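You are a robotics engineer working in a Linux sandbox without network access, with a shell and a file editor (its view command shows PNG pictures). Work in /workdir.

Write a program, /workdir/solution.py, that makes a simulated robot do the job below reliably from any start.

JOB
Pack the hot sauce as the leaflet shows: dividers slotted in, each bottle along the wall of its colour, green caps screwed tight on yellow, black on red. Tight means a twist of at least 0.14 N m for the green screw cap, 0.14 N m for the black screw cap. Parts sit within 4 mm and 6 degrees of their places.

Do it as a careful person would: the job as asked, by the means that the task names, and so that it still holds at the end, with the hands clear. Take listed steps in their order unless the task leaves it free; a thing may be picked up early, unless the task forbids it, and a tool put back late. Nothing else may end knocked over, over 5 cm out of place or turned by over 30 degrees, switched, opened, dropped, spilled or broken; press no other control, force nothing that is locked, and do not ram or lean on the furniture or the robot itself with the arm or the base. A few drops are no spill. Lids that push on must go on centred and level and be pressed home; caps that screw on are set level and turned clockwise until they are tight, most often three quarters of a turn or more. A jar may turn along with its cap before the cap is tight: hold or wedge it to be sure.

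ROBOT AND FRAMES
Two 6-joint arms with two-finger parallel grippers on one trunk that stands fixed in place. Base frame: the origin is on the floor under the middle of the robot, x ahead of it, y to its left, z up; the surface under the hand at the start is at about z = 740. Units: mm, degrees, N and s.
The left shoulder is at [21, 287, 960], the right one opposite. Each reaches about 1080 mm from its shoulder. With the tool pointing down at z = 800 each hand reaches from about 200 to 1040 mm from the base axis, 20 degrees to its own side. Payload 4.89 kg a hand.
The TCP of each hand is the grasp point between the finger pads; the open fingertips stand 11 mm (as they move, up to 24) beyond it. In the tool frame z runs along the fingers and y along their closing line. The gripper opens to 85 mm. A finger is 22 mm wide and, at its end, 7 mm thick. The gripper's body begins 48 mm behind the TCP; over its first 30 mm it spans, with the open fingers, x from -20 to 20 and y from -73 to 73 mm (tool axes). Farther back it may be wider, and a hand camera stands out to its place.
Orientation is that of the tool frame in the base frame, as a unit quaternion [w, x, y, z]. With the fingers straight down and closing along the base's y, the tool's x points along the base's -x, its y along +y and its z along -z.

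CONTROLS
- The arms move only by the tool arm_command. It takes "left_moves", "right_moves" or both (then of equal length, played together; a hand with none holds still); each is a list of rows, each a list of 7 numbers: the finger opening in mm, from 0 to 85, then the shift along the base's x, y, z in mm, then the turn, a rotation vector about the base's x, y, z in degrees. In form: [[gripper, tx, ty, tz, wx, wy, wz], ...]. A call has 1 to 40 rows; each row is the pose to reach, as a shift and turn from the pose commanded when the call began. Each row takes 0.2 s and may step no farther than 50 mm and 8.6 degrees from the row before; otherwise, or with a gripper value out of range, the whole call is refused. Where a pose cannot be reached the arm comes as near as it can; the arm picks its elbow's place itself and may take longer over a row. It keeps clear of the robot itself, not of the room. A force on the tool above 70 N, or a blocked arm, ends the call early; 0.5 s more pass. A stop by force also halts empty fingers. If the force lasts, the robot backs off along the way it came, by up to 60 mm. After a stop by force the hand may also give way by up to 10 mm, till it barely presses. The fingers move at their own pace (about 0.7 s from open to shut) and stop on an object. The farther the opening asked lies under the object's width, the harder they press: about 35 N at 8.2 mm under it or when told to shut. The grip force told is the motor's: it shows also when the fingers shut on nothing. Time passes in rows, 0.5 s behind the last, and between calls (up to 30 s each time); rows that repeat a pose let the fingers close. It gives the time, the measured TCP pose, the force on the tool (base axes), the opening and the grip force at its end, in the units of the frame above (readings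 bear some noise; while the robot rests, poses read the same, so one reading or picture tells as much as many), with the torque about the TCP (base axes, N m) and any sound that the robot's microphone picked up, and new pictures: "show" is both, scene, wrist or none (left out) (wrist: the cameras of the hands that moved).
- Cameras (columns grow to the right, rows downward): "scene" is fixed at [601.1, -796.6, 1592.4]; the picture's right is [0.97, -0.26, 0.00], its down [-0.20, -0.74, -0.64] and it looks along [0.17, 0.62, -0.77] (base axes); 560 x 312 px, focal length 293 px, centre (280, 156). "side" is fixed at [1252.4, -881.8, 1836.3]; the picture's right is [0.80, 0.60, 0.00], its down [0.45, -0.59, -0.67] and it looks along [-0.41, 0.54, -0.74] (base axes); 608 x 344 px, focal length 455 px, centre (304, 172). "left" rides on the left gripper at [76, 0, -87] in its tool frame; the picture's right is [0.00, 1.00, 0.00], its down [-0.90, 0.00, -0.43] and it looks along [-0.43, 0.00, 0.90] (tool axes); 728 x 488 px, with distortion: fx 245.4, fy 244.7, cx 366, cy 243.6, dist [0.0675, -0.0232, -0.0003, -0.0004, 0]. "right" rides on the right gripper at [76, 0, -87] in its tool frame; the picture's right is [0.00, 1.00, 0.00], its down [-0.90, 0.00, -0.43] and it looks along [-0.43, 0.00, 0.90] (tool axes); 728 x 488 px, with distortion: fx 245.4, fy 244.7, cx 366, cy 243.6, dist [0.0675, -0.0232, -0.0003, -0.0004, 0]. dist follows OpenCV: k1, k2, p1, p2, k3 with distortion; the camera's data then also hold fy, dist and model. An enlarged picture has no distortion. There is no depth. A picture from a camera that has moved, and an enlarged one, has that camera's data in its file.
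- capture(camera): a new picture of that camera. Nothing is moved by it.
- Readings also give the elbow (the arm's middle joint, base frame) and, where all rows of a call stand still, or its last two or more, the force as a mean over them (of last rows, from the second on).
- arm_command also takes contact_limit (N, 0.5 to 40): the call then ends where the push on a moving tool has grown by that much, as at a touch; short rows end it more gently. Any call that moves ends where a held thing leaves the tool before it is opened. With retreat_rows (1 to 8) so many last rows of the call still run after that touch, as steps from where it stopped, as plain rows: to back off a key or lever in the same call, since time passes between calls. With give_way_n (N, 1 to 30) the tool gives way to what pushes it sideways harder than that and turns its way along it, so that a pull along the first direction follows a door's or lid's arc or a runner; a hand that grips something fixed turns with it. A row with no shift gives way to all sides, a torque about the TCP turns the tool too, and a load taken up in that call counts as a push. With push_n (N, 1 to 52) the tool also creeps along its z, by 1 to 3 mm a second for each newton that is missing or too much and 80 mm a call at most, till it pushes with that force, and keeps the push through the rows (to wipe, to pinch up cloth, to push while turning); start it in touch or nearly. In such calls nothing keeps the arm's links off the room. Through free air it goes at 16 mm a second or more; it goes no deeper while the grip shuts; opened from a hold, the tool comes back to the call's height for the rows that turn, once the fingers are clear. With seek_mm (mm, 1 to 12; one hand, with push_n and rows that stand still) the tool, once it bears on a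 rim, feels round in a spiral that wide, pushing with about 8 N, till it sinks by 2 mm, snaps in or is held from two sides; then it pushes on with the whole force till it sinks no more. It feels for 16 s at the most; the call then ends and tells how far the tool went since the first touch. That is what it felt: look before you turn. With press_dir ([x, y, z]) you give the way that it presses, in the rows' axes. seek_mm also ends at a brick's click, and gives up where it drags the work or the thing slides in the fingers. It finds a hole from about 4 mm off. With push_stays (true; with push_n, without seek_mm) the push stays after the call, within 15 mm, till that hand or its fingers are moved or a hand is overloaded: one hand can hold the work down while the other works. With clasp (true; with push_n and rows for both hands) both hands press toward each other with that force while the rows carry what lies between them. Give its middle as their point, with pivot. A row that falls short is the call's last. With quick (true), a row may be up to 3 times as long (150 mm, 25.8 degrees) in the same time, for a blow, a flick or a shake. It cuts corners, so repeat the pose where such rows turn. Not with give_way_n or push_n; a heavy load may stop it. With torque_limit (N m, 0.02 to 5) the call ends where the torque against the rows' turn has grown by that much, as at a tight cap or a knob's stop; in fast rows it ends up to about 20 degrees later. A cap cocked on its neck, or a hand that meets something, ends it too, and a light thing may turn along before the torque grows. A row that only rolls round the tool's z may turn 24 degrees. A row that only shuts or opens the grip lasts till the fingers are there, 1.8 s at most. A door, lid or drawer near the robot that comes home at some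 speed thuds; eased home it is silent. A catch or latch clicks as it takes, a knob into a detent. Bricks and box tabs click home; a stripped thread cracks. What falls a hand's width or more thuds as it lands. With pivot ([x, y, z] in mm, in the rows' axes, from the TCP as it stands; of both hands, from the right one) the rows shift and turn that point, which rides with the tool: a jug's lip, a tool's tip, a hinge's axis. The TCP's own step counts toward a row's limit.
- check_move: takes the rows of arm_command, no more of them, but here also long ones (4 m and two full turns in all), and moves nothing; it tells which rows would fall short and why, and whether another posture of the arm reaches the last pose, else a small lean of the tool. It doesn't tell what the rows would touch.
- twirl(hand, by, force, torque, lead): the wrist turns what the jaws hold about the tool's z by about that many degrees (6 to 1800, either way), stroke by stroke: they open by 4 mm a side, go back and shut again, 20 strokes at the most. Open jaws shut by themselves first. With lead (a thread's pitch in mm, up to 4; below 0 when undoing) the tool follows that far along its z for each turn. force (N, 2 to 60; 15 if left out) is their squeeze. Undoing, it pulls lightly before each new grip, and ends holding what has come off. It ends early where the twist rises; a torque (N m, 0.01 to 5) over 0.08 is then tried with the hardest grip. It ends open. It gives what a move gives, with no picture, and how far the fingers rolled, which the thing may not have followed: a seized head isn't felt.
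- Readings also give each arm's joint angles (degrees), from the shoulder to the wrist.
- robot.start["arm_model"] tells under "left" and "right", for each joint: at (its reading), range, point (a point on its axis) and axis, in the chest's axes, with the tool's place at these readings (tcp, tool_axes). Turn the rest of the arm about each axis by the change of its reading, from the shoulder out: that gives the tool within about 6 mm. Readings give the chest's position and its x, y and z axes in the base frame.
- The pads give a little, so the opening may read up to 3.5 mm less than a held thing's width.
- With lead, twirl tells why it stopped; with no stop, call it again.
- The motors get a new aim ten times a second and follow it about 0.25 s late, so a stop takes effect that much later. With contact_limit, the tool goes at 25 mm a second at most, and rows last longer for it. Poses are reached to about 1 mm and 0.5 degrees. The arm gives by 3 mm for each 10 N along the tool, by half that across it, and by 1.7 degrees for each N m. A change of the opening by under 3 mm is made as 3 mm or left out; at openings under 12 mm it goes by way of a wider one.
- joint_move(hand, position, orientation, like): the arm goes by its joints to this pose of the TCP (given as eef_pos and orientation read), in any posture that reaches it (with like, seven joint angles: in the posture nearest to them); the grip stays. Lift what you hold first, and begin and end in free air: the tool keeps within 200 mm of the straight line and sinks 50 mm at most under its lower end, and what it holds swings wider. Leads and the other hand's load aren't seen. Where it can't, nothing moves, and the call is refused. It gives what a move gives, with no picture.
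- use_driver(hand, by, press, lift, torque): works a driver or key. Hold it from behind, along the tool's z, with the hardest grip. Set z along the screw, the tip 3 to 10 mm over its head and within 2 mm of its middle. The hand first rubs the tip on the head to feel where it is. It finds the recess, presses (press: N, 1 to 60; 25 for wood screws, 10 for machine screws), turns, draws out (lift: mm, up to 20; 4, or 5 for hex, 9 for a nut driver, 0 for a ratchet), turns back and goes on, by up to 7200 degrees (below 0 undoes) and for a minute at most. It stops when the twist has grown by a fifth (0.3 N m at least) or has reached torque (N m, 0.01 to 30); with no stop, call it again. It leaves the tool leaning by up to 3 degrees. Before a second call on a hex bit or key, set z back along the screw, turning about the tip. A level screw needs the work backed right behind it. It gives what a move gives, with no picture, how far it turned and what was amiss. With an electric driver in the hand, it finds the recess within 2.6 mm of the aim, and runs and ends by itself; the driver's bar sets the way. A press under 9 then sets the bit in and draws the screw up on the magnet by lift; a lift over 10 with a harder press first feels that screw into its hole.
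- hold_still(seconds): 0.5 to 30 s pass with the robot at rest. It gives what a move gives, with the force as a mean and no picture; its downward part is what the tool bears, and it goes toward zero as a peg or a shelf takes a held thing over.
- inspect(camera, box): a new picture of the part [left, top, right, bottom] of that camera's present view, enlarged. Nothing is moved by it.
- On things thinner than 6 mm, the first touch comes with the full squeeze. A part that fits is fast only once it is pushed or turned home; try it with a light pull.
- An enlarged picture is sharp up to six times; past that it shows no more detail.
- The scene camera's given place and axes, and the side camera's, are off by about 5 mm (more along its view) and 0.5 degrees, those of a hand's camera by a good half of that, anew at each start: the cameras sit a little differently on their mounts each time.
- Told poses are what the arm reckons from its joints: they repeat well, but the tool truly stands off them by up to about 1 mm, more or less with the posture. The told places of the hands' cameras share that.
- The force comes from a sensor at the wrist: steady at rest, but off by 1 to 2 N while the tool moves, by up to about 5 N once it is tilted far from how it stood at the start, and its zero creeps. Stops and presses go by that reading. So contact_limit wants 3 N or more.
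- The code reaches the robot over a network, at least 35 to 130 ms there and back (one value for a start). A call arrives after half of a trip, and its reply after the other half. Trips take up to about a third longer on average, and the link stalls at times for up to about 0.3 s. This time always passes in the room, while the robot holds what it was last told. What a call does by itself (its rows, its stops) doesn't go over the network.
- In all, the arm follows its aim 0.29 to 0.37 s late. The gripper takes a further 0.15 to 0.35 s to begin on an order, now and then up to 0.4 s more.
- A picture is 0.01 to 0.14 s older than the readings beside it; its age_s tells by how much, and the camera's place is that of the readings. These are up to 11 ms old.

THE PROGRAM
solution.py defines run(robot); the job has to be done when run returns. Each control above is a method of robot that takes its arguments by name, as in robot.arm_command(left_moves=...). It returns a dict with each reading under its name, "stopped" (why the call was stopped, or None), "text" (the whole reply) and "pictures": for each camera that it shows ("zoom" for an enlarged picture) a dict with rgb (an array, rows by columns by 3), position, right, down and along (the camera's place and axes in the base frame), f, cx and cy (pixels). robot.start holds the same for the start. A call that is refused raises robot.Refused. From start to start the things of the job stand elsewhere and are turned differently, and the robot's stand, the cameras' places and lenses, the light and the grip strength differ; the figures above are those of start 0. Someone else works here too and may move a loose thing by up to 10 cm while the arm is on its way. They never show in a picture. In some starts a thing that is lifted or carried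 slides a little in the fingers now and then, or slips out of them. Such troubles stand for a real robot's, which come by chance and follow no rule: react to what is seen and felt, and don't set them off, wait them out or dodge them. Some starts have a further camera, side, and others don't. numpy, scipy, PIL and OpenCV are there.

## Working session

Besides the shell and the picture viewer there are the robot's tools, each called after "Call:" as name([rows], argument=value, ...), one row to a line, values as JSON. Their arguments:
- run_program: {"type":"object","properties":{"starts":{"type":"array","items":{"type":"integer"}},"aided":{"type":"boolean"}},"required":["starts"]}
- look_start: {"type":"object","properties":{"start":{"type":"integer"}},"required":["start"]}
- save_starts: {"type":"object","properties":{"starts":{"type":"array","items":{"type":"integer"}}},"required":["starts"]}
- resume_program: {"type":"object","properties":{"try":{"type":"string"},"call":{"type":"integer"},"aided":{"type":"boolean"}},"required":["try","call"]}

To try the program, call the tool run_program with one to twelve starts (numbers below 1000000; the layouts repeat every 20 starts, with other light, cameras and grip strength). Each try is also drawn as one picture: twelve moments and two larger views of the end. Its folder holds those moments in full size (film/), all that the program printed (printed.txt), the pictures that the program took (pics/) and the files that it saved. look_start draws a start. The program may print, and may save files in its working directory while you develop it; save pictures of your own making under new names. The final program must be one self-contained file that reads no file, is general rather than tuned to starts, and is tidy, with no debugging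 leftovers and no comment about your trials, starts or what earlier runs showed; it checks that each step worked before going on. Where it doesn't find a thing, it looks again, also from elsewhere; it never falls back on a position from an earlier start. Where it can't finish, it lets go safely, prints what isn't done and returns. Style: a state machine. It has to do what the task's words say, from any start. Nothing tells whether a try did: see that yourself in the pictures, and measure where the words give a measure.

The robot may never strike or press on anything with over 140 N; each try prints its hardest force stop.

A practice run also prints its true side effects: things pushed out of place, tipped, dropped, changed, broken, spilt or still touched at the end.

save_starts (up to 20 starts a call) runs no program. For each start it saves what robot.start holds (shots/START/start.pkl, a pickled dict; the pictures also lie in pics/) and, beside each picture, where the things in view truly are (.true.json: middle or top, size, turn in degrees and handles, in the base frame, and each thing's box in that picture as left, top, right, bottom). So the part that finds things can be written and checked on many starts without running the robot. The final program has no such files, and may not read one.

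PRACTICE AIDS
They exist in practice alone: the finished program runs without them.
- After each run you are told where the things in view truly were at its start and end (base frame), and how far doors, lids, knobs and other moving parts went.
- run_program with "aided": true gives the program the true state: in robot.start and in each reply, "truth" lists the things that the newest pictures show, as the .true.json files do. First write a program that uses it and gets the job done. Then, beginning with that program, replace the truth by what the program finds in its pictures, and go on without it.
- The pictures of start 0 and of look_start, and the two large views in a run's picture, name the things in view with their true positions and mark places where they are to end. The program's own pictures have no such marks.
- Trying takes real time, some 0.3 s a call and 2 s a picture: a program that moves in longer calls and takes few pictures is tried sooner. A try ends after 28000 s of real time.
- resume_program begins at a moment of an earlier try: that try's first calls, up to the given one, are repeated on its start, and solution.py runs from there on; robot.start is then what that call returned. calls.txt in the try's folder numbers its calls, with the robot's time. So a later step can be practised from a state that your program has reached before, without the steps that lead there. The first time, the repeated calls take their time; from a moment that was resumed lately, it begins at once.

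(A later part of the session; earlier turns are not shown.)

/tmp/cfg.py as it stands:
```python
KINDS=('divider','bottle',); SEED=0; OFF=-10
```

```bash
cd /workdir && ls && wc -l src/*.py && cat build.sh xd.sh
```

```text
aid_base.py
build.sh
calib.pkl
collect.py
dev_tail.py
ds.py
e1.py
ed.py
lib0.py
mont.py
pics
runs
safe_030.py
sd.py
shots
sm.py
solution.py
src
src_030
start0
t1.py
t10.py
t2.py
t20.py
t21.py
t22.py
t23.py
t24.py
t25.py
t26.py
t27.py
t28.py
t29.py
t3.py
t30.py
t31.py
t32.py
t33.py
t34.py
t35.py
t36.py
t37.py
t38.py
t39.py
t4.py
t5.py
t6.py
t7.py
t8.py
t9.py
t_col.py
truth_all.py
tv.py
v
x_caps.py
x_div.py
x_drop.py
x_tight.py
xb.sh
xd.sh
  135 src/a_base.py
  190 src/b_see.py
  367 src/c_find.py
  251 src/d_move.py
  797 src/e_job.py
 1740 total
#!/bin/bash
cd /workdir; cat src/[a-z]_*.py > solution.py; for f in "$@"; do cat $f >> solution.py; done; python3 -c "import ast;ast.parse(open('solution.py').read())" && wc -l solution.py
#!/bin/bash
# xd.sh "'bottle'" seed off
cd /workdir; echo "KINDS=($1,); SEED=${2:-0}; OFF=${3:-45}" > /tmp/cfg.py; ./build.sh dev_tail.py x_drop.py /tmp/cfg.py
```

```bash
cd /workdir && cat src/e_job.py | sed -n 1,520p
```

```text
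# ---------------------------------------------------------------- the job

SURVEY_HEIGHT = 1130.0
MEETING_PLACE = (560.0, 0.0, 1020.0)
TIGHT = 0.2
LAST_ROLL = 160.0
CUE = {"green": GREEN, "black": DARK}


class Seat:
    """The place of one part, in the carton's frame."""

    def __init__(self, kind, sort, x, y, yaw=0):
        height = {"divider": DIVIDER_HEIGHT / 2, "bottle": BOTTLE_HEIGHT / 2, "cap": BOTTLE_HEIGHT - 5}[kind]
        self.kind, self.sort, self.filled = kind, sort, False
        self.local = Pose((x, y, CARTON_FLOOR - CARTON[2] / 2 + height), yawed(yaw))

    def __str__(self):
        return f"{self.sort} {self.kind}"


def leaflet():
    """The seats in the order in which the leaflet fills them."""
    cells = [(colour, k * CELL, side * CELL / 2) for colour, side in (("red", 1), ("yellow", -1)) for k in (-1, 0, 1)]
    return ([Seat("divider", "long", 0, 0)] + [Seat("divider", "short", k * CELL / 2, 0, 90) for k in (-1, 1)]
            + [Seat("bottle", colour, x, y) for colour, x, y in cells]
            + [Seat("cap", CAP_FOR[colour], x, y) for colour, x, y in cells])


class Grip:
    """A way to hold a thing: at a site on it, the tool leaning from the site's z about the closing line.

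    back is how far the TCP stays behind the site; width is the opening that the thing leaves.
    """

    def __init__(self, site, lean, back, opening, width):
        self.hold = (site * Pose((0, 0, 0), turn((0, lean, 0))) * Pose(UP * back, DOWN)).inverse()
        self.opening, self.width = opening, width


def divider_grip(lean, along=0):
    return Grip(Pose((along, 0, 22)), lean, 14, 22, 2.8)


def grips_for(thing):
    if thing.kind == "divider":
        return [divider_grip(lean) for lean in (0, 15, -15)]
    if thing.kind == "bottle" and thing.upright:
        return [Grip(Pose(UP * 62), lean, 15.7, 45, 21.8) for lean in (0, 12, -12, 24, -24)]
    if thing.kind == "bottle":
        return [Grip(Pose(UP * height), lean, 13, 60, 44.5) for height in (-12, 4, -32)
                for lean in (60, -60, -45, 90, -90, 120, -120)]
    if thing.upright:
        leans = ((0, 18), (15, 20.3), (30, 23))
    else:
        leans = ((150, 23), (135, 25)) if thing.pose.tilt > 135 else ((50, 21), (60, 22), (90, 16))
    return [Grip(AS_IT_IS, lean, back, 45, 29.4) for angle, back in leans for lean in {angle, -angle}]


def edge_grips(divider):
    """Grips on the long edges of a divider that lies flat or is propped up a little."""
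    pose, grips = divider.pose, []
    across = pose.axes[:, 2]
    bank = across[2] if abs(across[2]) < 0.14 else 0
    closing = unit(at_height(across, 0)) + UP * bank
    x = unit(np.cross(closing, UP))
    axes = np.c_[x, unit(closing), np.cross(x, unit(closing))]
    width = DIVIDER_HEIGHT * across @ axes[:, 1]
    for along, yaw in product(np.linspace(-1, 1, 9) * (divider.size[0] / 2 - 13), (0, 180)):
        middle = pose((along, 0, 0)) - UP * abs(across[2] - bank) * DIVIDER_HEIGHT / 2
        grips.append(Grip(pose.inverse() * Pose(middle, axes @ yawed(yaw)), 0, 16, width + 9, width))
    return grips if abs(pose.axes[2, 1]) > 0.88 else []


def spins(thing):
    """The turns about its own axis that leave a thing as it is."""
    return [Pose((0, 0, 0), yawed(angle)) for angle in range(0, 360, 180 if thing.kind == "divider" else 15)]


class Transfer:
    """How one thing is taken, where it is brought, and the state that brings it there."""

    def __init__(self, thing, arm, grip, pick_spin, errand, goal, goal_spin, seat=None):
        self.thing, self.arm, self.grip, self.hold, self.pick_spin = thing, arm, grip, grip.hold, pick_spin
        self.errand, self.goal, self.goal_spin, self.seat = errand, goal, goal_spin, seat

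    @property
    def pick(self):
        return self.thing.pose * self.pick_spin * self.hold.inverse()

    @property
    def hover(self):
        return above(self.pick, hover_lift(self.thing, self.pick))

    def tool_for(self, goal):
        return goal * self.goal_spin * self.hold.inverse()


def hover_lift(thing, tool):
    """How far above a grasp the fingertips are well clear of the thing."""
    return thing.hull[:, 2].max() - tool(lattice((-11, 11), [0], [FINGERTIP]))[:, 2].min() + 14


def entry_height(thing, seat):
    """How far above its goal a thing is brought before it is lowered."""
    return 25 if seat is None else 50 if thing.kind == "cap" else CARTON[2] - CARTON_FLOOR + 14


class Job:
    """The state machine: each state does one step and returns the next state."""

    def __init__(self, robot):
        self.robot = robot
        self.arms = [Arm(robot, name) for name in HANDS]
        self.seats = leaflet()
        self.table = self.carton = self.board = self.rack = self.transfer = self.chart = None
        self.things, self.doubts = [], []
        self.troubles = self.searches = self.attempts = 0
        self.problem, self.chance = None, np.random.default_rng(0)

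    def run(self):
        state = self.get_bearings
        while state:
            try:
                state = state()
            except (Trouble, self.robot.Refused) as trouble:
                self.problem = trouble
                state = None if state == self.finish else self.finish if state == self.give_up else self.recover

    # ------------------------------------------------------------ the room as it is known

    def due(self):
        """The empty seats of the leaflet's next step."""
        empty = [seat for seat in self.seats if not seat.filled]
        return [seat for seat in empty if str(seat) == str(empty[0])]

    def packed(self):
        return [Thing(seat.kind, seat.sort, self.carton * seat.local) for seat in self.seats if seat.filled]

    def obstacles(self, without=None, carton=True):
        clouds = [thing.pose(thing.skin) for thing in self.things if thing is not without]
        clouds.append(self.rack(RACK_SKIN) if self.rack else [(0, 0, 0)])
        if self.board is not None:
            clouds.append(self.board[::3])
        if carton and self.carton:
            clouds += [self.carton(CARTON_SKIN)] + [thing.pose(thing.skin) for thing in self.packed()]
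        return np.vstack(clouds)

    def higher_than(self, thing):
        """The obstacles round a thing, without what it rests on."""
        points = self.obstacles(thing)
        return points[points[:, 2] > thing.hull[:, 2].min() + 2]

    def bottle_hulls(self, without=None):
        return [thing.hull for thing in self.things + self.packed() if thing.kind == "bottle" and thing is not without]

    def hiders(self, place=None, without=None):
        """The large things, which may stand between a camera and what it looks for at a place."""
        solids = self.bottle_hulls(without)
        solids += [thing.pose(thing.shape * (1, 2, 1)) for thing in self.things + self.packed()
                   if thing.kind == "divider" and thing is not without]
        if self.board is not None:
            solids.append(self.board[self.board[:, 2] > TABLE + 40])
        if place is None or not self.over_carton(place):
            solids.append(self.carton(CARTON_SHAPE))
        return solids

    def over_carton(self, place):
        return (np.abs(self.carton.local(place))[:2] < CARTON[:2] / 2).all()

    def nearest_arm(self, place):
        return min(self.arms, key=lambda arm: apart(arm.base, place))

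    def travel(self, arm, goal):
        for other in self.arms:
            if other is not arm and not other.loaded:
                self.park(other)
        self.go(arm, goal)

    def go(self, arm, goal):
        load = (self.transfer.thing, self.transfer.hold) if arm.loaded else ()
        clearance = Clearance(arm, self.obstacles(), max(arm.grip, arm.read("opening")), *load)
        arm.move(*clearance.route(arm.aim, goal))

    def park(self, arm):
        rest = Pose((430, 440 * arm.side, 1080), DOWN)
        if np.linalg.norm(arm.aim.place - rest.place) > 20:
            self.go(arm, rest)

    def look_from(self, arm, tool, points=None):
        """A picture from this pose, or from as little above it as leaves the hand room."""
        clearance = Clearance(arm, self.obstacles(), arm.grip)
        for rise in range(0, 300, 20):
            pose = arm.within_reach(tool.moved(UP * rise))
            if clearance(pose) > 20:
                break
        self.travel(arm, pose)
        return arm.look(points)

    def look_around(self, place, width):
        """Enlarged pictures of a place from four sides."""
        arm, views = self.nearest_arm(place), []
        for yaw in (45, 135, 225, 315):
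            axes = yawed(wrap(yaw + 90, 180)) @ DOWN
            tool = Pose(place + 170 * (UP + yawed(yaw)[:, 0]), axes) * Pose((-60, 0, 0))
            views.append(self.look_from(arm, tool, place + corners((width, width, 40))))
        return views

    def overview(self):
        """Pictures of the whole table; each fruitless search shifts the viewpoints."""
        shift = ((0, 0), (-60, 90), (70, -70), (-110, -110))[self.searches % 4]
        views = []
        for arm in self.arms:
            arm.set_grip(85.0)
            outer, inner = (330, 100) if arm.side > 0 else (-380, -140)
            for x, y, lean in ((520, outer, 0), (520, inner, 0), (780, inner, -12), (780, outer, -12)):
                tool = Pose((x + shift[0], y + shift[1], SURVEY_HEIGHT), turn((0, lean, 0)) @ DOWN)
                views.append(self.look_from(arm, tool))
        return views

    def look_at_carton(self, arm, hiders=()):
        """Follows the carton, which is loose, by its rim."""
        view = arm.look(self.carton(corners(CARTON + (14, 14, 0))[1::2]))
        pose, share = fit([view], CARTON_SHAPE, self.carton, WARM, (5, 5, 0, 0, 0, 3), (6, 3, 1.5),
                          self.bottle_hulls() + list(hiders))
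        if share < 0.45:
            raise Trouble("the carton is not where it was")
        self.carton = pose
        return view

    def measure(self, arm, thing):
        """The thing's exact pose, from close by; None if it is not there."""
        if thing.kind == "bottle" and thing.upright:
            mouth = thing.pose * Pose(UP * BOTTLE_HEIGHT / 2)
            return find_mouth([arm.look(mouth(corners((70, 70, 1))))], thing.pose, 12)
        if thing.kind == "bottle":
            hiders = [self.carton(CARTON_SHAPE)] + [other.hull for other in self.things if other is not thing]
            pose, share = fit([arm.look()], BOTTLE_BODY, thing.pose, WARM, (6, 6, 0, 0, 0, 4), (8, 4, 2), hiders)
        elif thing.kind == "cap":
            view = arm.look(thing.pose.place + corners((64, 64, 20)))
            if 45 < thing.pose.tilt < 135:
                return find_cap([view], [thing.pose.moved(0, UP * angle) for angle in (0, -12, 12)], 10)
            pose, share = fit([view], CAP_SHAPE, thing.pose, CUE[thing.sort], (6, 6, 0, 0, 0, 0), (7, 3, 1.5))
            pose = closed_end_first([view], pose)
        else:
            shape = top_edge(thing.sort) if thing.pose.tilt < 60 else thing.shape
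            pose, share = fit([arm.look()], shape, thing.pose, PALE, (3, 3, 0, 0, 0, 1), (5, 2, 1))
        return pose if share > 0.6 else None

    def in_sight(self, arm, thing):
        """Whether a part shows at its pose in the carton."""
        if thing.kind == "cap":
            top = thing.pose(rings(*[(radius, CAP_HEIGHT / 2) for radius in (7, 9, 11)]))
            rgb, seen = arm.look(thing.pose(corners((64, 64, 20)))).colours(top)
            return (has_colour(rgb, "green" if thing.sort == "green" else "grey") & seen).mean() > 0.7
        pose = self.measure(arm, thing)
        return pose is not None and apart(pose.place, thing.pose.place) < 8

    # ------------------------------------------------------------ finding the parts

    def get_bearings(self):
        """Finds the carton and the leaflet, and learns how each camera sits on its hand."""
        for arm in self.arms:
            arm.move(arm.aim.at(SURVEY_HEIGHT))
        views = self.overview()
        for arm in self.arms:
            learn_tint(arm.camera, [view for view in views if view.camera is arm.camera])
        self.board, carton = find_board(views), find_carton(views)
        if carton is None:
            self.searches += 1
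            raise Trouble("the carton is not to be seen")
        self.carton = carton
        self.take_stock(views)
        for arm in reversed(self.arms):
            own = [view for view in views if view.camera is arm.camera]
            for roll, height in ((-140, 960), (-50, 990), (50, 960), (140, 990)):
                tool = arm.rolled(at_height(carton.place, height), -UP, roll)
                own.append(self.look_from(arm, tool * Pose((-48, 0, 0)), carton(corners(CARTON + (24, 24, 0))[1::2])))
            self.carton, share = fit(own, CARTON_SHAPE, self.carton, WARM, (10, 10, 0.3, 1, 1, 5), (10, 6, 3, 1.5),
                                     self.bottle_hulls(), [arm.camera])
            self.carton = Pose(self.carton.place, yawed(self.carton.yaw))
            if share < 0.4:
                self.carton = None
                raise Trouble("the carton's rim is not to be made out")
        self.take_stock(views)
        return self.find_dividers

    def survey(self):
        views = self.overview()
        self.carton = max((fit(views, CARTON_SHAPE, start, WARM, (8, 8, 0, 0, 0, 4), (10, 6, 3), self.bottle_hulls())
                           for start in (self.carton, find_carton(views)) if start), key=itemgetter(1))[0]
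        self.take_stock(views)
        return self.find_dividers

    def take_stock(self, views):
        """Lists the loose bottles and caps that the views show."""
        self.things = []
        hiders = [self.carton(CARTON_SHAPE), *self.bottle_hulls()]
        self.chart = Chart(views, hiders=hiders)
        self.table = find_table(self.chart)
        self.rack = self.rack or next((rack for rack in find_racks(self.chart) if self.is_vacant(rack.place)), None)
        for colour in CAP_FOR:
            for start in find_standing_bottles(self.chart, colour):
                pose, share = fit(views, BOTTLE_BODY, start, WARM, (10, 10, 0, 0, 0, 0), (14, 8, 4), hiders)
                if share > 0.4:
                    self.note(Thing("bottle", colour, pose))
        hiders = self.hiders()
        chart = Chart(views, hiders=hiders)
        for colour in CAP_FOR:
            for pose in find_lying_bottles(chart, colour, hiders) if self.lacks("bottle", colour) else ():
                if self.lacks("bottle", colour):
                    self.note(Thing("bottle", colour, pose))
        hiders = self.hiders()
        chart = Chart(views, hiders=hiders)
        for colour in CUE:
            for place in find_caps(chart, colour, self.table, hiders, self.carton):
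                if self.lacks("cap", colour):
                    self.note(Thing("cap", colour, Pose(at_height(place, TABLE + CAP_HEIGHT / 2))))

    def lacks(self, kind, sort):
        """Whether fewer such things are known for sure than there are empty seats for them."""
        name = f"{sort} {kind}"
        known = sum(str(thing) == name and not self.doubted(thing) for thing in self.things)
        return known < sum(str(seat) == name and not seat.filled for seat in self.seats)

    def doubt(self, thing, why):
        """Notes that a thing was not as it had seemed, and gives the trouble to raise."""
        self.doubts.append(thing.pose.place)
        return Trouble(f"the {thing} {why}")

    def doubted(self, thing):
        return sum(apart(thing.pose.place, place) < 15 for place in self.doubts)

    def note(self, thing):
        """Adds a thing that has been seen, unless it would share its room with another."""
        core = thing.pose(thing.shape / 2)
        if self.is_vacant(thing.pose.place) and all(other.gap(core) > 0 for other in self.things):
            self.things.append(thing)

    def inset(self, place):
        """How far a place lies within the table's edge."""
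        return cv2.pointPolygonTest(self.table, (float(place[0]), float(place[1])), True)

    def is_vacant(self, place):
        """Whether this place is on the table, clear of the carton and the leaflet."""
        on_board = self.board is not None and cdist([place[:2]], self.board[:, :2]).min() < 5
        return self.inset(place) > -15 and not (self.over_carton(place) or on_board)

    def find_dividers(self):
        """Looks closely at the rack, from three places."""
        if self.rack and self.lacking_dividers():
            place = self.rack.place
            arm, views = self.nearest_arm(place), []
            for yaw, shift in ((0, (-70, 0, 0)), (-90 * arm.side, (-50, -40 * arm.side, 0)), (0, (-10, 0, 0))):
                tool = Pose(at_height(place, 950), yawed(yaw) @ DOWN) * Pose(shift)
                views.append(self.look_from(arm, tool, self.rack(corners(RACK + (50, 50, 100))[1::2])))
            for size, pose in find_standing_dividers(views, place, [self.carton(CARTON_SHAPE)]):
                self.note(Thing("divider", size, pose))
        return self.look_into_carton

    def look_into_carton(self):
        """Looks whether a part that is due, and nowhere to be seen, has got into one of the empty places."""
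        for due, seat in product(self.due()[:1], self.seats):
            if seat.filled or seat.kind != due.kind or not self.lacks(due.kind, due.sort):
                continue
            thing = Thing(due.kind, due.sort, self.carton * seat.local)
            arm, grip = self.nearest_arm(thing.pose.place), grips_for(thing)[0]
            self.transfer = Transfer(thing, arm, grip, AS_IT_IS, None, thing.pose, AS_IT_IS, seat)
            self.look_from(arm, Pose(at_height(thing.pose.place, 970), DOWN) * Pose((-30, 0, 0)))
            if not self.in_sight(arm, thing) or (thing.kind == "divider" and seat.sort != due.sort):
                continue
            if seat.sort != due.sort:
                thing.pose = thing.pose.moved(UP * CAP_TRAVEL * (thing.kind == "cap"))
                self.things.append(thing)
            elif thing.kind == "cap":
                self.regrip(thing.pose.place, LAST_ROLL)
                return self.screw
            else:
                return self.check_seat
        return self.find_fallen_dividers if self.lacking_dividers() else self.choose

    def lacking_dividers(self):
        return [size for size in DIVIDER_LENGTH if self.lacks("divider", size)]

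    def find_fallen_dividers(self):
        """Looks from all sides where pale card shows near the rack or the carton, then at these two."""
        homes = [at_height(home.place, TABLE + 25) for home in (self.rack, self.carton) if home]
        places = [place for place in find_card(Chart(self.chart.views, hiders=self.hiders()))
                  if min(apart(place, home) for home in homes) < 330 and self.inset(place) > 40]
        for place in places[:2] + homes:
            views = self.look_around(place, 240) if self.lacking_dividers() else None
            for size in self.lacking_dividers():
                if pose := find_fallen_divider(views, size, place, self.hiders(place)):
                    self.things.append(Thing("divider", size, pose, examined=True))
        return self.choose

    # ------------------------------------------------------------ taking a part

    def choose(self):
        """Picks the part for the leaflet's next step, and a hand and grip for it."""
        if not (seats := self.due()):
            return self.finish
        things = [thing for thing in self.things if str(thing) == str(seats[0])]
        things.sort(key=lambda thing: (self.doubted(thing), apart(thing.pose.place, self.carton.place)))
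        self.attempts += 1
        if things and self.attempts % 8 == 0:
            raise self.doubt(things[0], "is getting no nearer to its place")
        for thing in things:
            seats.sort(key=lambda seat: -apart(self.carton(seat.local.place), thing.pose.place))
            self.transfer = next(filter(None, self.ways(thing, seats)), None)
            if self.transfer:
                return self.approach
        self.searches += 1
        raise Trouble(f"no {seats[0]} is within reach")

    def ways(self, thing, seats):
        """Transfers by preference: to a seat, into a better posture, into the open, or making room."""
        errand, grips = self.set_on if thing.kind == "cap" else self.insert, grips_for(thing)
        for seat in seats if thing.upright or thing.kind == "divider" else ():
            straight = grips[:1] if thing.kind == "cap" else grips
            yield self.plan(thing, errand, straight, [self.carton * seat.local], seat)
        if thing.kind == "divider":
            yield from (self.plan_hand_over(thing, seats[0], lean, arm) for lean in (45, 57) for arm in self.arms)
        else:
            yield self.plan_standing(thing, seats)
        if thing.kind != "divider" and not thing.upright:
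            spots = [spot + UP * thing.size[0] / 2 for spot in self.free_spots(thing, seats)]
            yield self.plan(thing, self.set_down, grips, [lying(*way) for way in product(spots, range(0, 360, 45))])
        yield self.plan_push(thing)
        for other in self.things:
            if other is not thing and thing.gap(other.pose(other.skin)) < 40:
                yield other.kind != "divider" and self.plan_standing(other, seats) or self.plan_push(other)

    def plan_standing(self, thing, seats):
        goals = [Pose(spot + UP * thing.size[2] / 2) for spot in self.free_spots(thing, seats)]
        return self.plan(thing, self.set_down, grips_for(thing), goals)

    def plan_hand_over(self, divider, seat, lean, arm):
        """One hand holds a flat divider up by its edges, with its top toward the other hand."""
        goals = [Pose(MEETING_PLACE, yawed(yaw) @ turn((lean * arm.side, 0, 0))) for yaw in (0, -20, 20)]
        return self.plan(divider, self.hand_over, edge_grips(divider), goals, seat, [arm])

    def plan_push(self, thing):
        """A push with the fingertips that brings a low thing to where it can be gripped; None if there is none."""
        if thing.upright and thing.kind != "cap":
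            return None
        higher, sides = self.higher_than(thing), ConvexHull(thing.hull[:, :2]).equations
        grips = grips_for(thing) + (edge_grips(thing) if thing.kind == "divider" else [])
        picks = [(Clearance(self.nearest_arm(thing.pose.place), higher, grip.opening), pick)
                 for grip, spin in product(grips, spins(thing))
                 if (pick := thing.pose * spin * grip.hold.inverse()).tilt > 118 and abs(pick.axes[2, 1]) < 0.8]
        picks = [picks[k] for k in self.chance.permutation(len(picks))[:24]]

        def gap(points):
            return (points[:, :2] @ sides[:, :2].T + sides[:, 2]).max(1)

        def merit(shift):
            room = max((clearance(pick.moved(shift + UP * 3)) for clearance, pick in picks), default=0)
            return min(room, 16) - np.linalg.norm(shift) / 25 + self.chance.normal(0, 1)

        foot = thing.hull[:, 2].min()
        ahead = higher[(higher[:, 2] > foot + 6) & (gap(higher) > -3)]
        path, least = np.linspace(0, 1, 7), np.minimum(gap(ahead), 4) - 6
        ways = [thing.pose.yaw + angle for angle in range(0, 360, 15)]
        shifts = [length * yawed(way)[:, 0] for length in (30, 60, 90, 130) for way in ways]
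        shifts = [shift for shift in shifts if all(angle_between(shift, tried) > 50 for tried in thing.pushes)
                  and self.inset(thing.pose.place + shift) > 90
                  and all((gap(ahead - shift * t) > least).all() for t in path)]
        level = foot + {"divider": -1 if thing.pose.tilt > 70 else 12, "cap": 5, "bottle": 35}[thing.kind]
        for shift in sorted(shifts, key=merit, reverse=True):
            line, options = at_height(thing.pose.place, level) - np.outer(range(150), unit(shift)), []
            for margin, yaw, lean, arm in product((16, -4) if thing.kind == "bottle" else (16,), range(0, 360, 90),
                                                  ((0, 0, 0), (0, 20, 0), (20, 0, 0), (-20, 0, 0)), self.arms):
                site = Pose(line[np.argmax(gap(line) > margin)], yawed(heading(shift)) @ turn(lean) @ yawed(yaw))
                grip = Grip(thing.pose.inverse() * site, 0, FINGERTIP + np.abs(lean).max() / 8, 0.0, 0.0)
                transfer = Transfer(thing, arm, grip, AS_IT_IS, self.push, thing.pose.moved(shift), AS_IT_IS)
                clearance = Clearance(arm, higher, 0)
                if all(clearance.effort(transfer.pick.moved(shift * t), 60) < np.inf for t in path):
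                    options.append((clearance.effort(transfer.pick, 60) - margin, transfer))
            if options:
                return min(options, key=itemgetter(0))[1]
        return None

    def free_spots(self, thing, seats):
        """Places on bare table, near the thing, that an arm reaches as well as one of the seats."""
        bare = self.chart.layer(TABLE, lambda rgb: has_colour(rgb, "grey") & (np.abs(rgb.mean(-1) - 1) < 0.45))[0]
        grid = self.chart.points(TABLE)[::8, ::8][self.chart.disc(bare, 70)[::8, ::8] > 0.9]
        grid, spots = grid[cdist(grid[:, :2], self.obstacles(thing)[:, :2]).min(1) > 70], []
        grid = [spot for spot in grid if self.inset(spot) > 70]
        arms = [arm for arm in self.arms
                if any(arm.margin(Pose(at_height(self.carton(seat.local.place), 950), DOWN)) > 0 for seat in seats)]
        for spot in sorted(grid, key=lambda spot: apart(spot, thing.pose.place)):
            if (len(spots) < 12 and all(apart(spot, other) > 70 for other in spots)
                    and any(arm.margin(Pose(at_height(spot, 1000), DOWN)) > 20 for arm in arms)):
                spots.append(spot)
        return spots

    def plan(self, thing, errand, grips, goals, seat=None, arms=None):
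        """The least awkward transfer of the thing to one of the goals; None if there is none."""
        around_thing, around_goal = self.obstacles(thing), self.obstacles(thing, carton=not seat)
        best, least, entry = None, np.inf, entry_height(thing, seat)
        higher = self.higher_than(thing)
        for grip, arm in product(grips, arms or self.arms):
            tool, clearance = grip.hold.inverse(), Clearance(arm, higher, grip.opening)
            picks = [(thing.pose * spin * tool, spin) for spin in spins(thing)]
            pick_effort, pick_spin = min(((clearance.effort(pick, hover_lift(thing, pick)), spin)
                                          for pick, spin in picks), key=itemgetter(0))
            pick_effort += self.chance.uniform(0, 30 * self.doubted(thing))
            if pick_effort >= least:
                continue
            clearance = Clearance(arm, around_goal, grip.opening)
            effort, goal, goal_spin = min(
                ((pick_effort + clearance.effort(goal * spin * tool, entry) + apart(goal.place, thing.pose.place) / 10,
                  goal, spin) for goal, spin in product(goals, spins(thing))),
                key=itemgetter(0), default=(np.inf, None, None))
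            if effort < least:
                transfer = Transfer(thing, arm, grip, pick_spin, errand, goal, goal_spin, seat)
                with suppress(Trouble):
```

```bash
cd /workdir && cat src/e_job.py | sed -n 520,800p
```

```text
                with suppress(Trouble):
                    Clearance(arm, around_thing, grip.width, thing, grip.hold).route(
                        transfer.hover, transfer.tool_for(goal).moved(UP * entry))
                    best, least = transfer, effort
        return best

    def approach(self):
        """Hovers over the part and checks that it is still there."""
        transfer = self.transfer
        arm, thing = transfer.arm, transfer.thing
        arm.set_grip(transfer.grip.opening)
        self.travel(arm, transfer.hover)
        pose = self.measure(arm, thing)
        touch = self.push if transfer.errand == self.push else self.take
        if pose is None and thing.kind == "bottle" and thing.upright:
            raise self.doubt(thing, "is not where it was")
        if pose is None:
            return touch if thing.examined else self.examine
        same = apart(pose.place, thing.pose.place) < 5 and angle_between(pose.axes[:, 2], thing.pose.axes[:, 2]) < 15
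        thing.pose = pose
        return touch if same else self.choose

    def examine(self):
        """Looks at a part from all sides, to tell how it rests."""
        thing = self.transfer.thing
        place, hiders = thing.pose.place, self.hiders(thing.pose.place, thing)
        views = self.look_around(place, thing.size.max() + 50)
        if thing.kind == "cap":
            pose = find_cap(views, cap_postures(place, 15), 18, hiders)
            pose = pose and closed_end_first(views, pose)
        elif thing.kind == "bottle":
            pose = next(iter(find_lying_bottles(Chart(views, place, (130, 130), hiders=hiders), thing.sort, hiders)), None)
        else:
            pose = find_fallen_divider(views, thing.sort, place, hiders)
        if pose is None:
            raise self.doubt(thing, "is not where it was")
        thing.pose, thing.examined = pose, True
        return self.choose

    def grasp(self, transfer):
        """Brings the open fingers to the part and shuts them on it."""
        arm, thing, pick = transfer.arm, transfer.thing, transfer.pick
        if arm.feel_down(pick, 6) and arm.pose.place[2] > pick.place[2] + 2:
            raise self.doubt(thing, "cannot be reached for something in the way")
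        arm.set_grip(0.0)
        if abs(arm.read("opening") - transfer.grip.width) > 1.2 + 0.04 * transfer.grip.width:
            arm.set_grip(transfer.grip.opening)
            raise self.doubt(thing, "does not feel right between the fingers")
        offset = arm.pose.local(thing.pose.place) - transfer.hold.place
        transfer.hold = transfer.hold.moved(offset * (1, 0, 1))

    def take(self):
        transfer = self.transfer
        arm, hover = transfer.arm, transfer.hover
        arm.move(hover)
        self.grasp(transfer)
        arm.loaded = True
        self.things.remove(transfer.thing)
        arm.move(hover)
        return transfer.errand

    def push(self):
        """Lowers the shut fingers behind a thing and pushes it along, as far as it goes freely."""
        transfer = self.transfer
        arm, thing = transfer.arm, transfer.thing
        thing.pushes.append(transfer.goal.place - thing.pose.place)
        arm.move(transfer.hover)
        arm.feel_down(transfer.pick, 4)
        start = arm.pose.moved(UP * 0.5)
        arm.move(start.moved(thing.pushes[-1] + 9 * unit(thing.pushes[-1])), step=5, contact_limit=9)
        shift = at_height(arm.pose.place - start.place, 0)
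        thing.pose = thing.pose.moved(shift - 9 * unit(shift))
        arm.move(arm.aim.moved(UP * 60 - 6 * unit(shift)))
        return self.examine

    def hand_over(self):
        """Holds the divider up, and takes it by its top edge with the other hand."""
        first, thing = self.transfer, self.transfer.thing
        giver, taker = sorted(self.arms, key=lambda arm: arm is not first.arm)
        self.travel(giver, first.tool_for(first.goal))
        grip, held = grips_for(thing)[0], Thing(thing.kind, thing.sort, giver.pose * first.hold)
        spin, goal_spin = (min(spins(held), key=lambda spin: abs(taker.roll(pose * spin * grip.hold.inverse())))
                           for pose in (held.pose, self.carton * first.seat.local))
        taken = (held.pose * spin).local(giver.pose.place)[0]
        grip = divider_grip(0, np.copysign(max(36 - abs(taken), 0), -taken))
        second = Transfer(held, taker, grip, spin, self.insert, None, goal_spin, first.seat)
        ready = second.pick * Pose(-UP * 45)
        taker.set_grip(grip.opening)
        self.go(taker, ready)
        held.pose = self.measure(taker, held) or held.pose
        try:
            self.grasp(second)
        except Trouble:
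            taker.move(ready)
            raise
        # Should the divider have to be put back, it goes where it lay.
        held.pose = Pose(thing.pose.place + UP * DIVIDER_HEIGHT / 2, yawed(thing.pose.yaw))
        self.transfer, taker.loaded = second, True
        giver.set_grip(first.grip.opening + 6)
        giver.move(giver.aim * Pose(-UP * 90))
        return self.insert

    def look_in_hand(self):
        """Measures how the part sits in the fingers, in case it has slid."""
        transfer = self.transfer
        arm, thing = transfer.arm, transfer.thing
        shape, cue = (CAP_SHAPE, CUE[thing.sort]) if thing.kind == "cap" else (FOIL_SHAPE, COOL)
        held = arm.pose * transfer.hold
        view = arm.look(held(shape.mean(0) + corners((46, 46, 16))))
        pose, share = fit([view], shape, held, cue, (3, 3, 3, 0, 0, 0), (4, 2, 1))
        if share > 0.6:
            transfer.hold = transfer.hold.moved((arm.pose.local(pose.place) - transfer.hold.place) * (1, 0, 1))

    # ------------------------------------------------------------ placing it

    def let_go(self, way):
        """Opens the fingers and draws them back along their own line."""
        arm, grip = self.transfer.arm, self.transfer.grip
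        arm.set_grip(grip.width + 14)
        arm.move(arm.within_reach(arm.aim * Pose(-UP * way)))

    def set_down(self):
        """Puts the part on the table, from where it is taken anew."""
        transfer = self.transfer
        arm, thing, tool = transfer.arm, transfer.thing, transfer.tool_for(transfer.goal)
        self.travel(arm, tool.moved(UP * entry_height(thing, None)))
        if not arm.feel_down(tool.moved(-UP * 8), 4) or arm.pose.place[2] > tool.place[2] + 12:
            raise Trouble(f"the {thing} does not come to rest on the table")
        thing.pose, thing.examined = transfer.goal, False
        self.let_go(60)
        self.things.append(thing)
        return self.choose

    def insert(self):
        """Lowers a divider or a bottle into the carton, feeling for the way in."""
        transfer = self.transfer
        arm, thing, seat = transfer.arm, transfer.thing, transfer.seat
        rim = CARTON[2] - CARTON_FLOOR
        self.travel(arm, transfer.tool_for(self.carton * seat.local).moved(UP * entry_height(thing, seat)))
        if thing.kind == "bottle":
            self.look_in_hand()
        self.look_at_carton(arm, [(arm.pose * transfer.hold)(thing.shape)])
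        # The fingers that hold a short divider stop just above the long one; it drops the rest of the way.
        left_to_go = 22.5 if thing.sort == "short" else 0
        for radius, angle in [(0, 0)] + [(1.4, a) for a in range(0, 360, 90)] + [(2.6, a) for a in range(0, 360, 45)]:
            goal = self.carton * seat.local * Pose(yawed(angle)[:, 0] * radius)
            tool = transfer.tool_for(goal)
            arm.move(tool.at(arm.aim.place[2]), tool.moved(UP * (rim + 7)))
            arm.feel_down(tool.moved(UP * (left_to_go or -6)), 8)
            if arm.pose.place[2] < tool.place[2] + left_to_go + 8:
                self.let_go(60)
                return self.check_seat
            arm.move(arm.aim.at(tool.place[2] + rim + 7))
        raise Trouble(f"the {thing} does not go into its place")

    def check_seat(self):
        """Makes sure that the part is where it belongs: by touch for a divider, else by sight."""
        arm, thing, seat = self.transfer.arm, self.transfer.thing, self.transfer.seat
        thing.pose = self.carton * seat.local
        if thing.kind == "divider":
            top = Pose(thing.pose(UP * (DIVIDER_HEIGHT / 2 + FINGERTIP)), arm.aim.axes)
            arm.set_grip(0.0)
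            arm.move(top.moved(UP * 24))
            seat.filled = arm.feel_down(top.moved(-UP * 6), 6) and arm.pose.place[2] < top.place[2] + 3
            arm.rise(40)
        else:
            seat.filled = self.in_sight(arm, thing)
        if not seat.filled:
            raise Trouble(f"the {thing} is not in its place")
        self.attempts = 0
        return self.choose

    def set_on(self):
        """Sets the cap level on its bottle's neck, with the wrist wound back as far as it goes."""
        transfer = self.transfer
        arm, home = transfer.arm, self.carton(transfer.seat.local.place)
        beside = arm.rolled(home + UP * 68, -UP, LAST_ROLL) * Pose((-14, 0, 0))
        self.travel(arm, arm.within_reach(arm.rolled(beside.place, -UP, LAST_ROLL)))
        self.look_in_hand()
        expected = Pose(home - UP * (BOTTLE_HEIGHT / 2 - 5))
        view = arm.look(home + corners((64, 64, 10)))
        bottle = find_mouth([view], expected, 14, [(arm.pose * transfer.hold)(CAP_SHAPE)])
        if bottle is None or apart(bottle.place, home) > 16:
            raise Trouble("the bottle's mouth is not where it was")
        for radius, angle in [(0, 0)] + [(1.8, a) for a in range(0, 360, 60)]:
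            place = at_height(bottle.place, home[2]) + yawed(angle)[:, 0] * radius
            axes = arm.rolled(place, -UP, LAST_ROLL).axes
            tool = Pose(place - axes @ transfer.hold.place, axes)
            arm.move(tool.at(arm.aim.place[2]), tool.moved(UP * 20))
            if arm.feel_down(tool.moved(-UP * 3), 5) and arm.pose.place[2] < tool.place[2] + 9:
                return self.screw
            arm.move(arm.aim.at(tool.place[2] + 20))
        raise Trouble("the cap does not sit on the neck")

    def twist(self, angle, step, **options):
        """Turns the tool clockwise about its own axis; tells whether the torque ended the turn."""
        arm = self.transfer.arm
        count = int(min(angle, arm.roll(arm.aim) + LAST_ROLL + 2) / step)
        return arm.send([(0, 0, 0, *arm.aim.axes[:, 2] * step * k) for k in range(1, count + 1)], **options)

    def regrip(self, cap, roll):
        """Lets go of the cap, winds the wrist back and takes the cap again at this place."""
        arm, grip = self.transfer.arm, self.transfer.grip
        arm.set_grip(42.0)
        arm.rise(25)
        tool = arm.rolled(cap + UP * grip.hold.place[2], -UP, roll)
        arm.move(tool.at(arm.aim.place[2]))
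        blocked = arm.feel_down(tool, 6)
        arm.set_grip(0.0)
        if blocked or abs(arm.read("opening") - grip.width) > 1.7:
            raise Trouble("the fingers did not shut on the cap")

    def screw(self):
        """Runs the cap down its thread."""
        arm, seat = self.transfer.arm, self.transfer.seat
        arm.loaded = False
        cap = at_height(arm.pose(self.transfer.hold.place), self.carton(seat.local.place)[2])
        self.twist(320, 20, push_n=10, torque_limit=0.12)
        self.regrip(cap, LAST_ROLL)
        self.twist(200, 20, push_n=10, torque_limit=0.08)
        return self.tighten

    def tighten(self):
        """Presses the bottle down and leans it into its cell, so that it cannot turn along, and twists."""
        arm, seat = self.transfer.arm, self.transfer.seat
        inward = -np.sign(seat.local.place[:2] + 0.1)
        depth = min(9, 0.3 * arm.read("grasp_force"))
        for attempt, way in enumerate(((1, 0), (0, 1), (1, 1), (-1, 0), (0, 1), (1, 1))):
            cap = self.carton(seat.local.place)
            if attempt:
                self.regrip(cap, 60)
            lean = self.carton.axes @ unit(np.append(inward * way, 0))
            upright = Pose(at_height(cap, arm.pose.place[2]), arm.aim.axes)
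            arm.press(upright.moved(12 * lean - depth * UP, 7 * np.cross(UP, lean)))
            tight = self.twist(130, 5, torque_limit=TIGHT - 0.006 * attempt)
            arm.move(arm.rolled(upright.place, -UP, arm.roll(arm.aim)), step=5)
            self.let_go(50)
            self.look_at_carton(arm)
            if tight:
                return self.check_seat
        raise Trouble("the cap does not get tight")

    # ------------------------------------------------------------ trouble, and the end

    def recover(self):
        """Frees the hands and looks at everything afresh."""
        self.troubles += 1
        print("Trouble:", self.problem)
        if self.troubles > 12:
            return self.give_up
        with suppress(Trouble):
            self.free_hands()
        return self.survey if self.carton else self.get_bearings

    def free_hands(self):
        for arm in self.arms:
            if arm.loaded:
                arm.rise(30)
                self.travel(arm, self.transfer.hover)
                arm.feel_down(self.transfer.pick, 5)
            if arm.grip == 0:
                arm.set_grip(float(arm.read("opening")) + 14)
            if arm.aim.place[2] < 1000:
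                arm.rise(60)

    def give_up(self):
        self.free_hands()
        return self.finish

    def finish(self):
        undone = [str(seat) for seat in self.seats if not seat.filled]
        print(f"Not done: {', '.join(undone)} ({self.problem})." if undone else "The hot sauce is packed.")
        for arm in self.arms:
            self.park(arm)


def run(robot):
    Job(robot).run()
```

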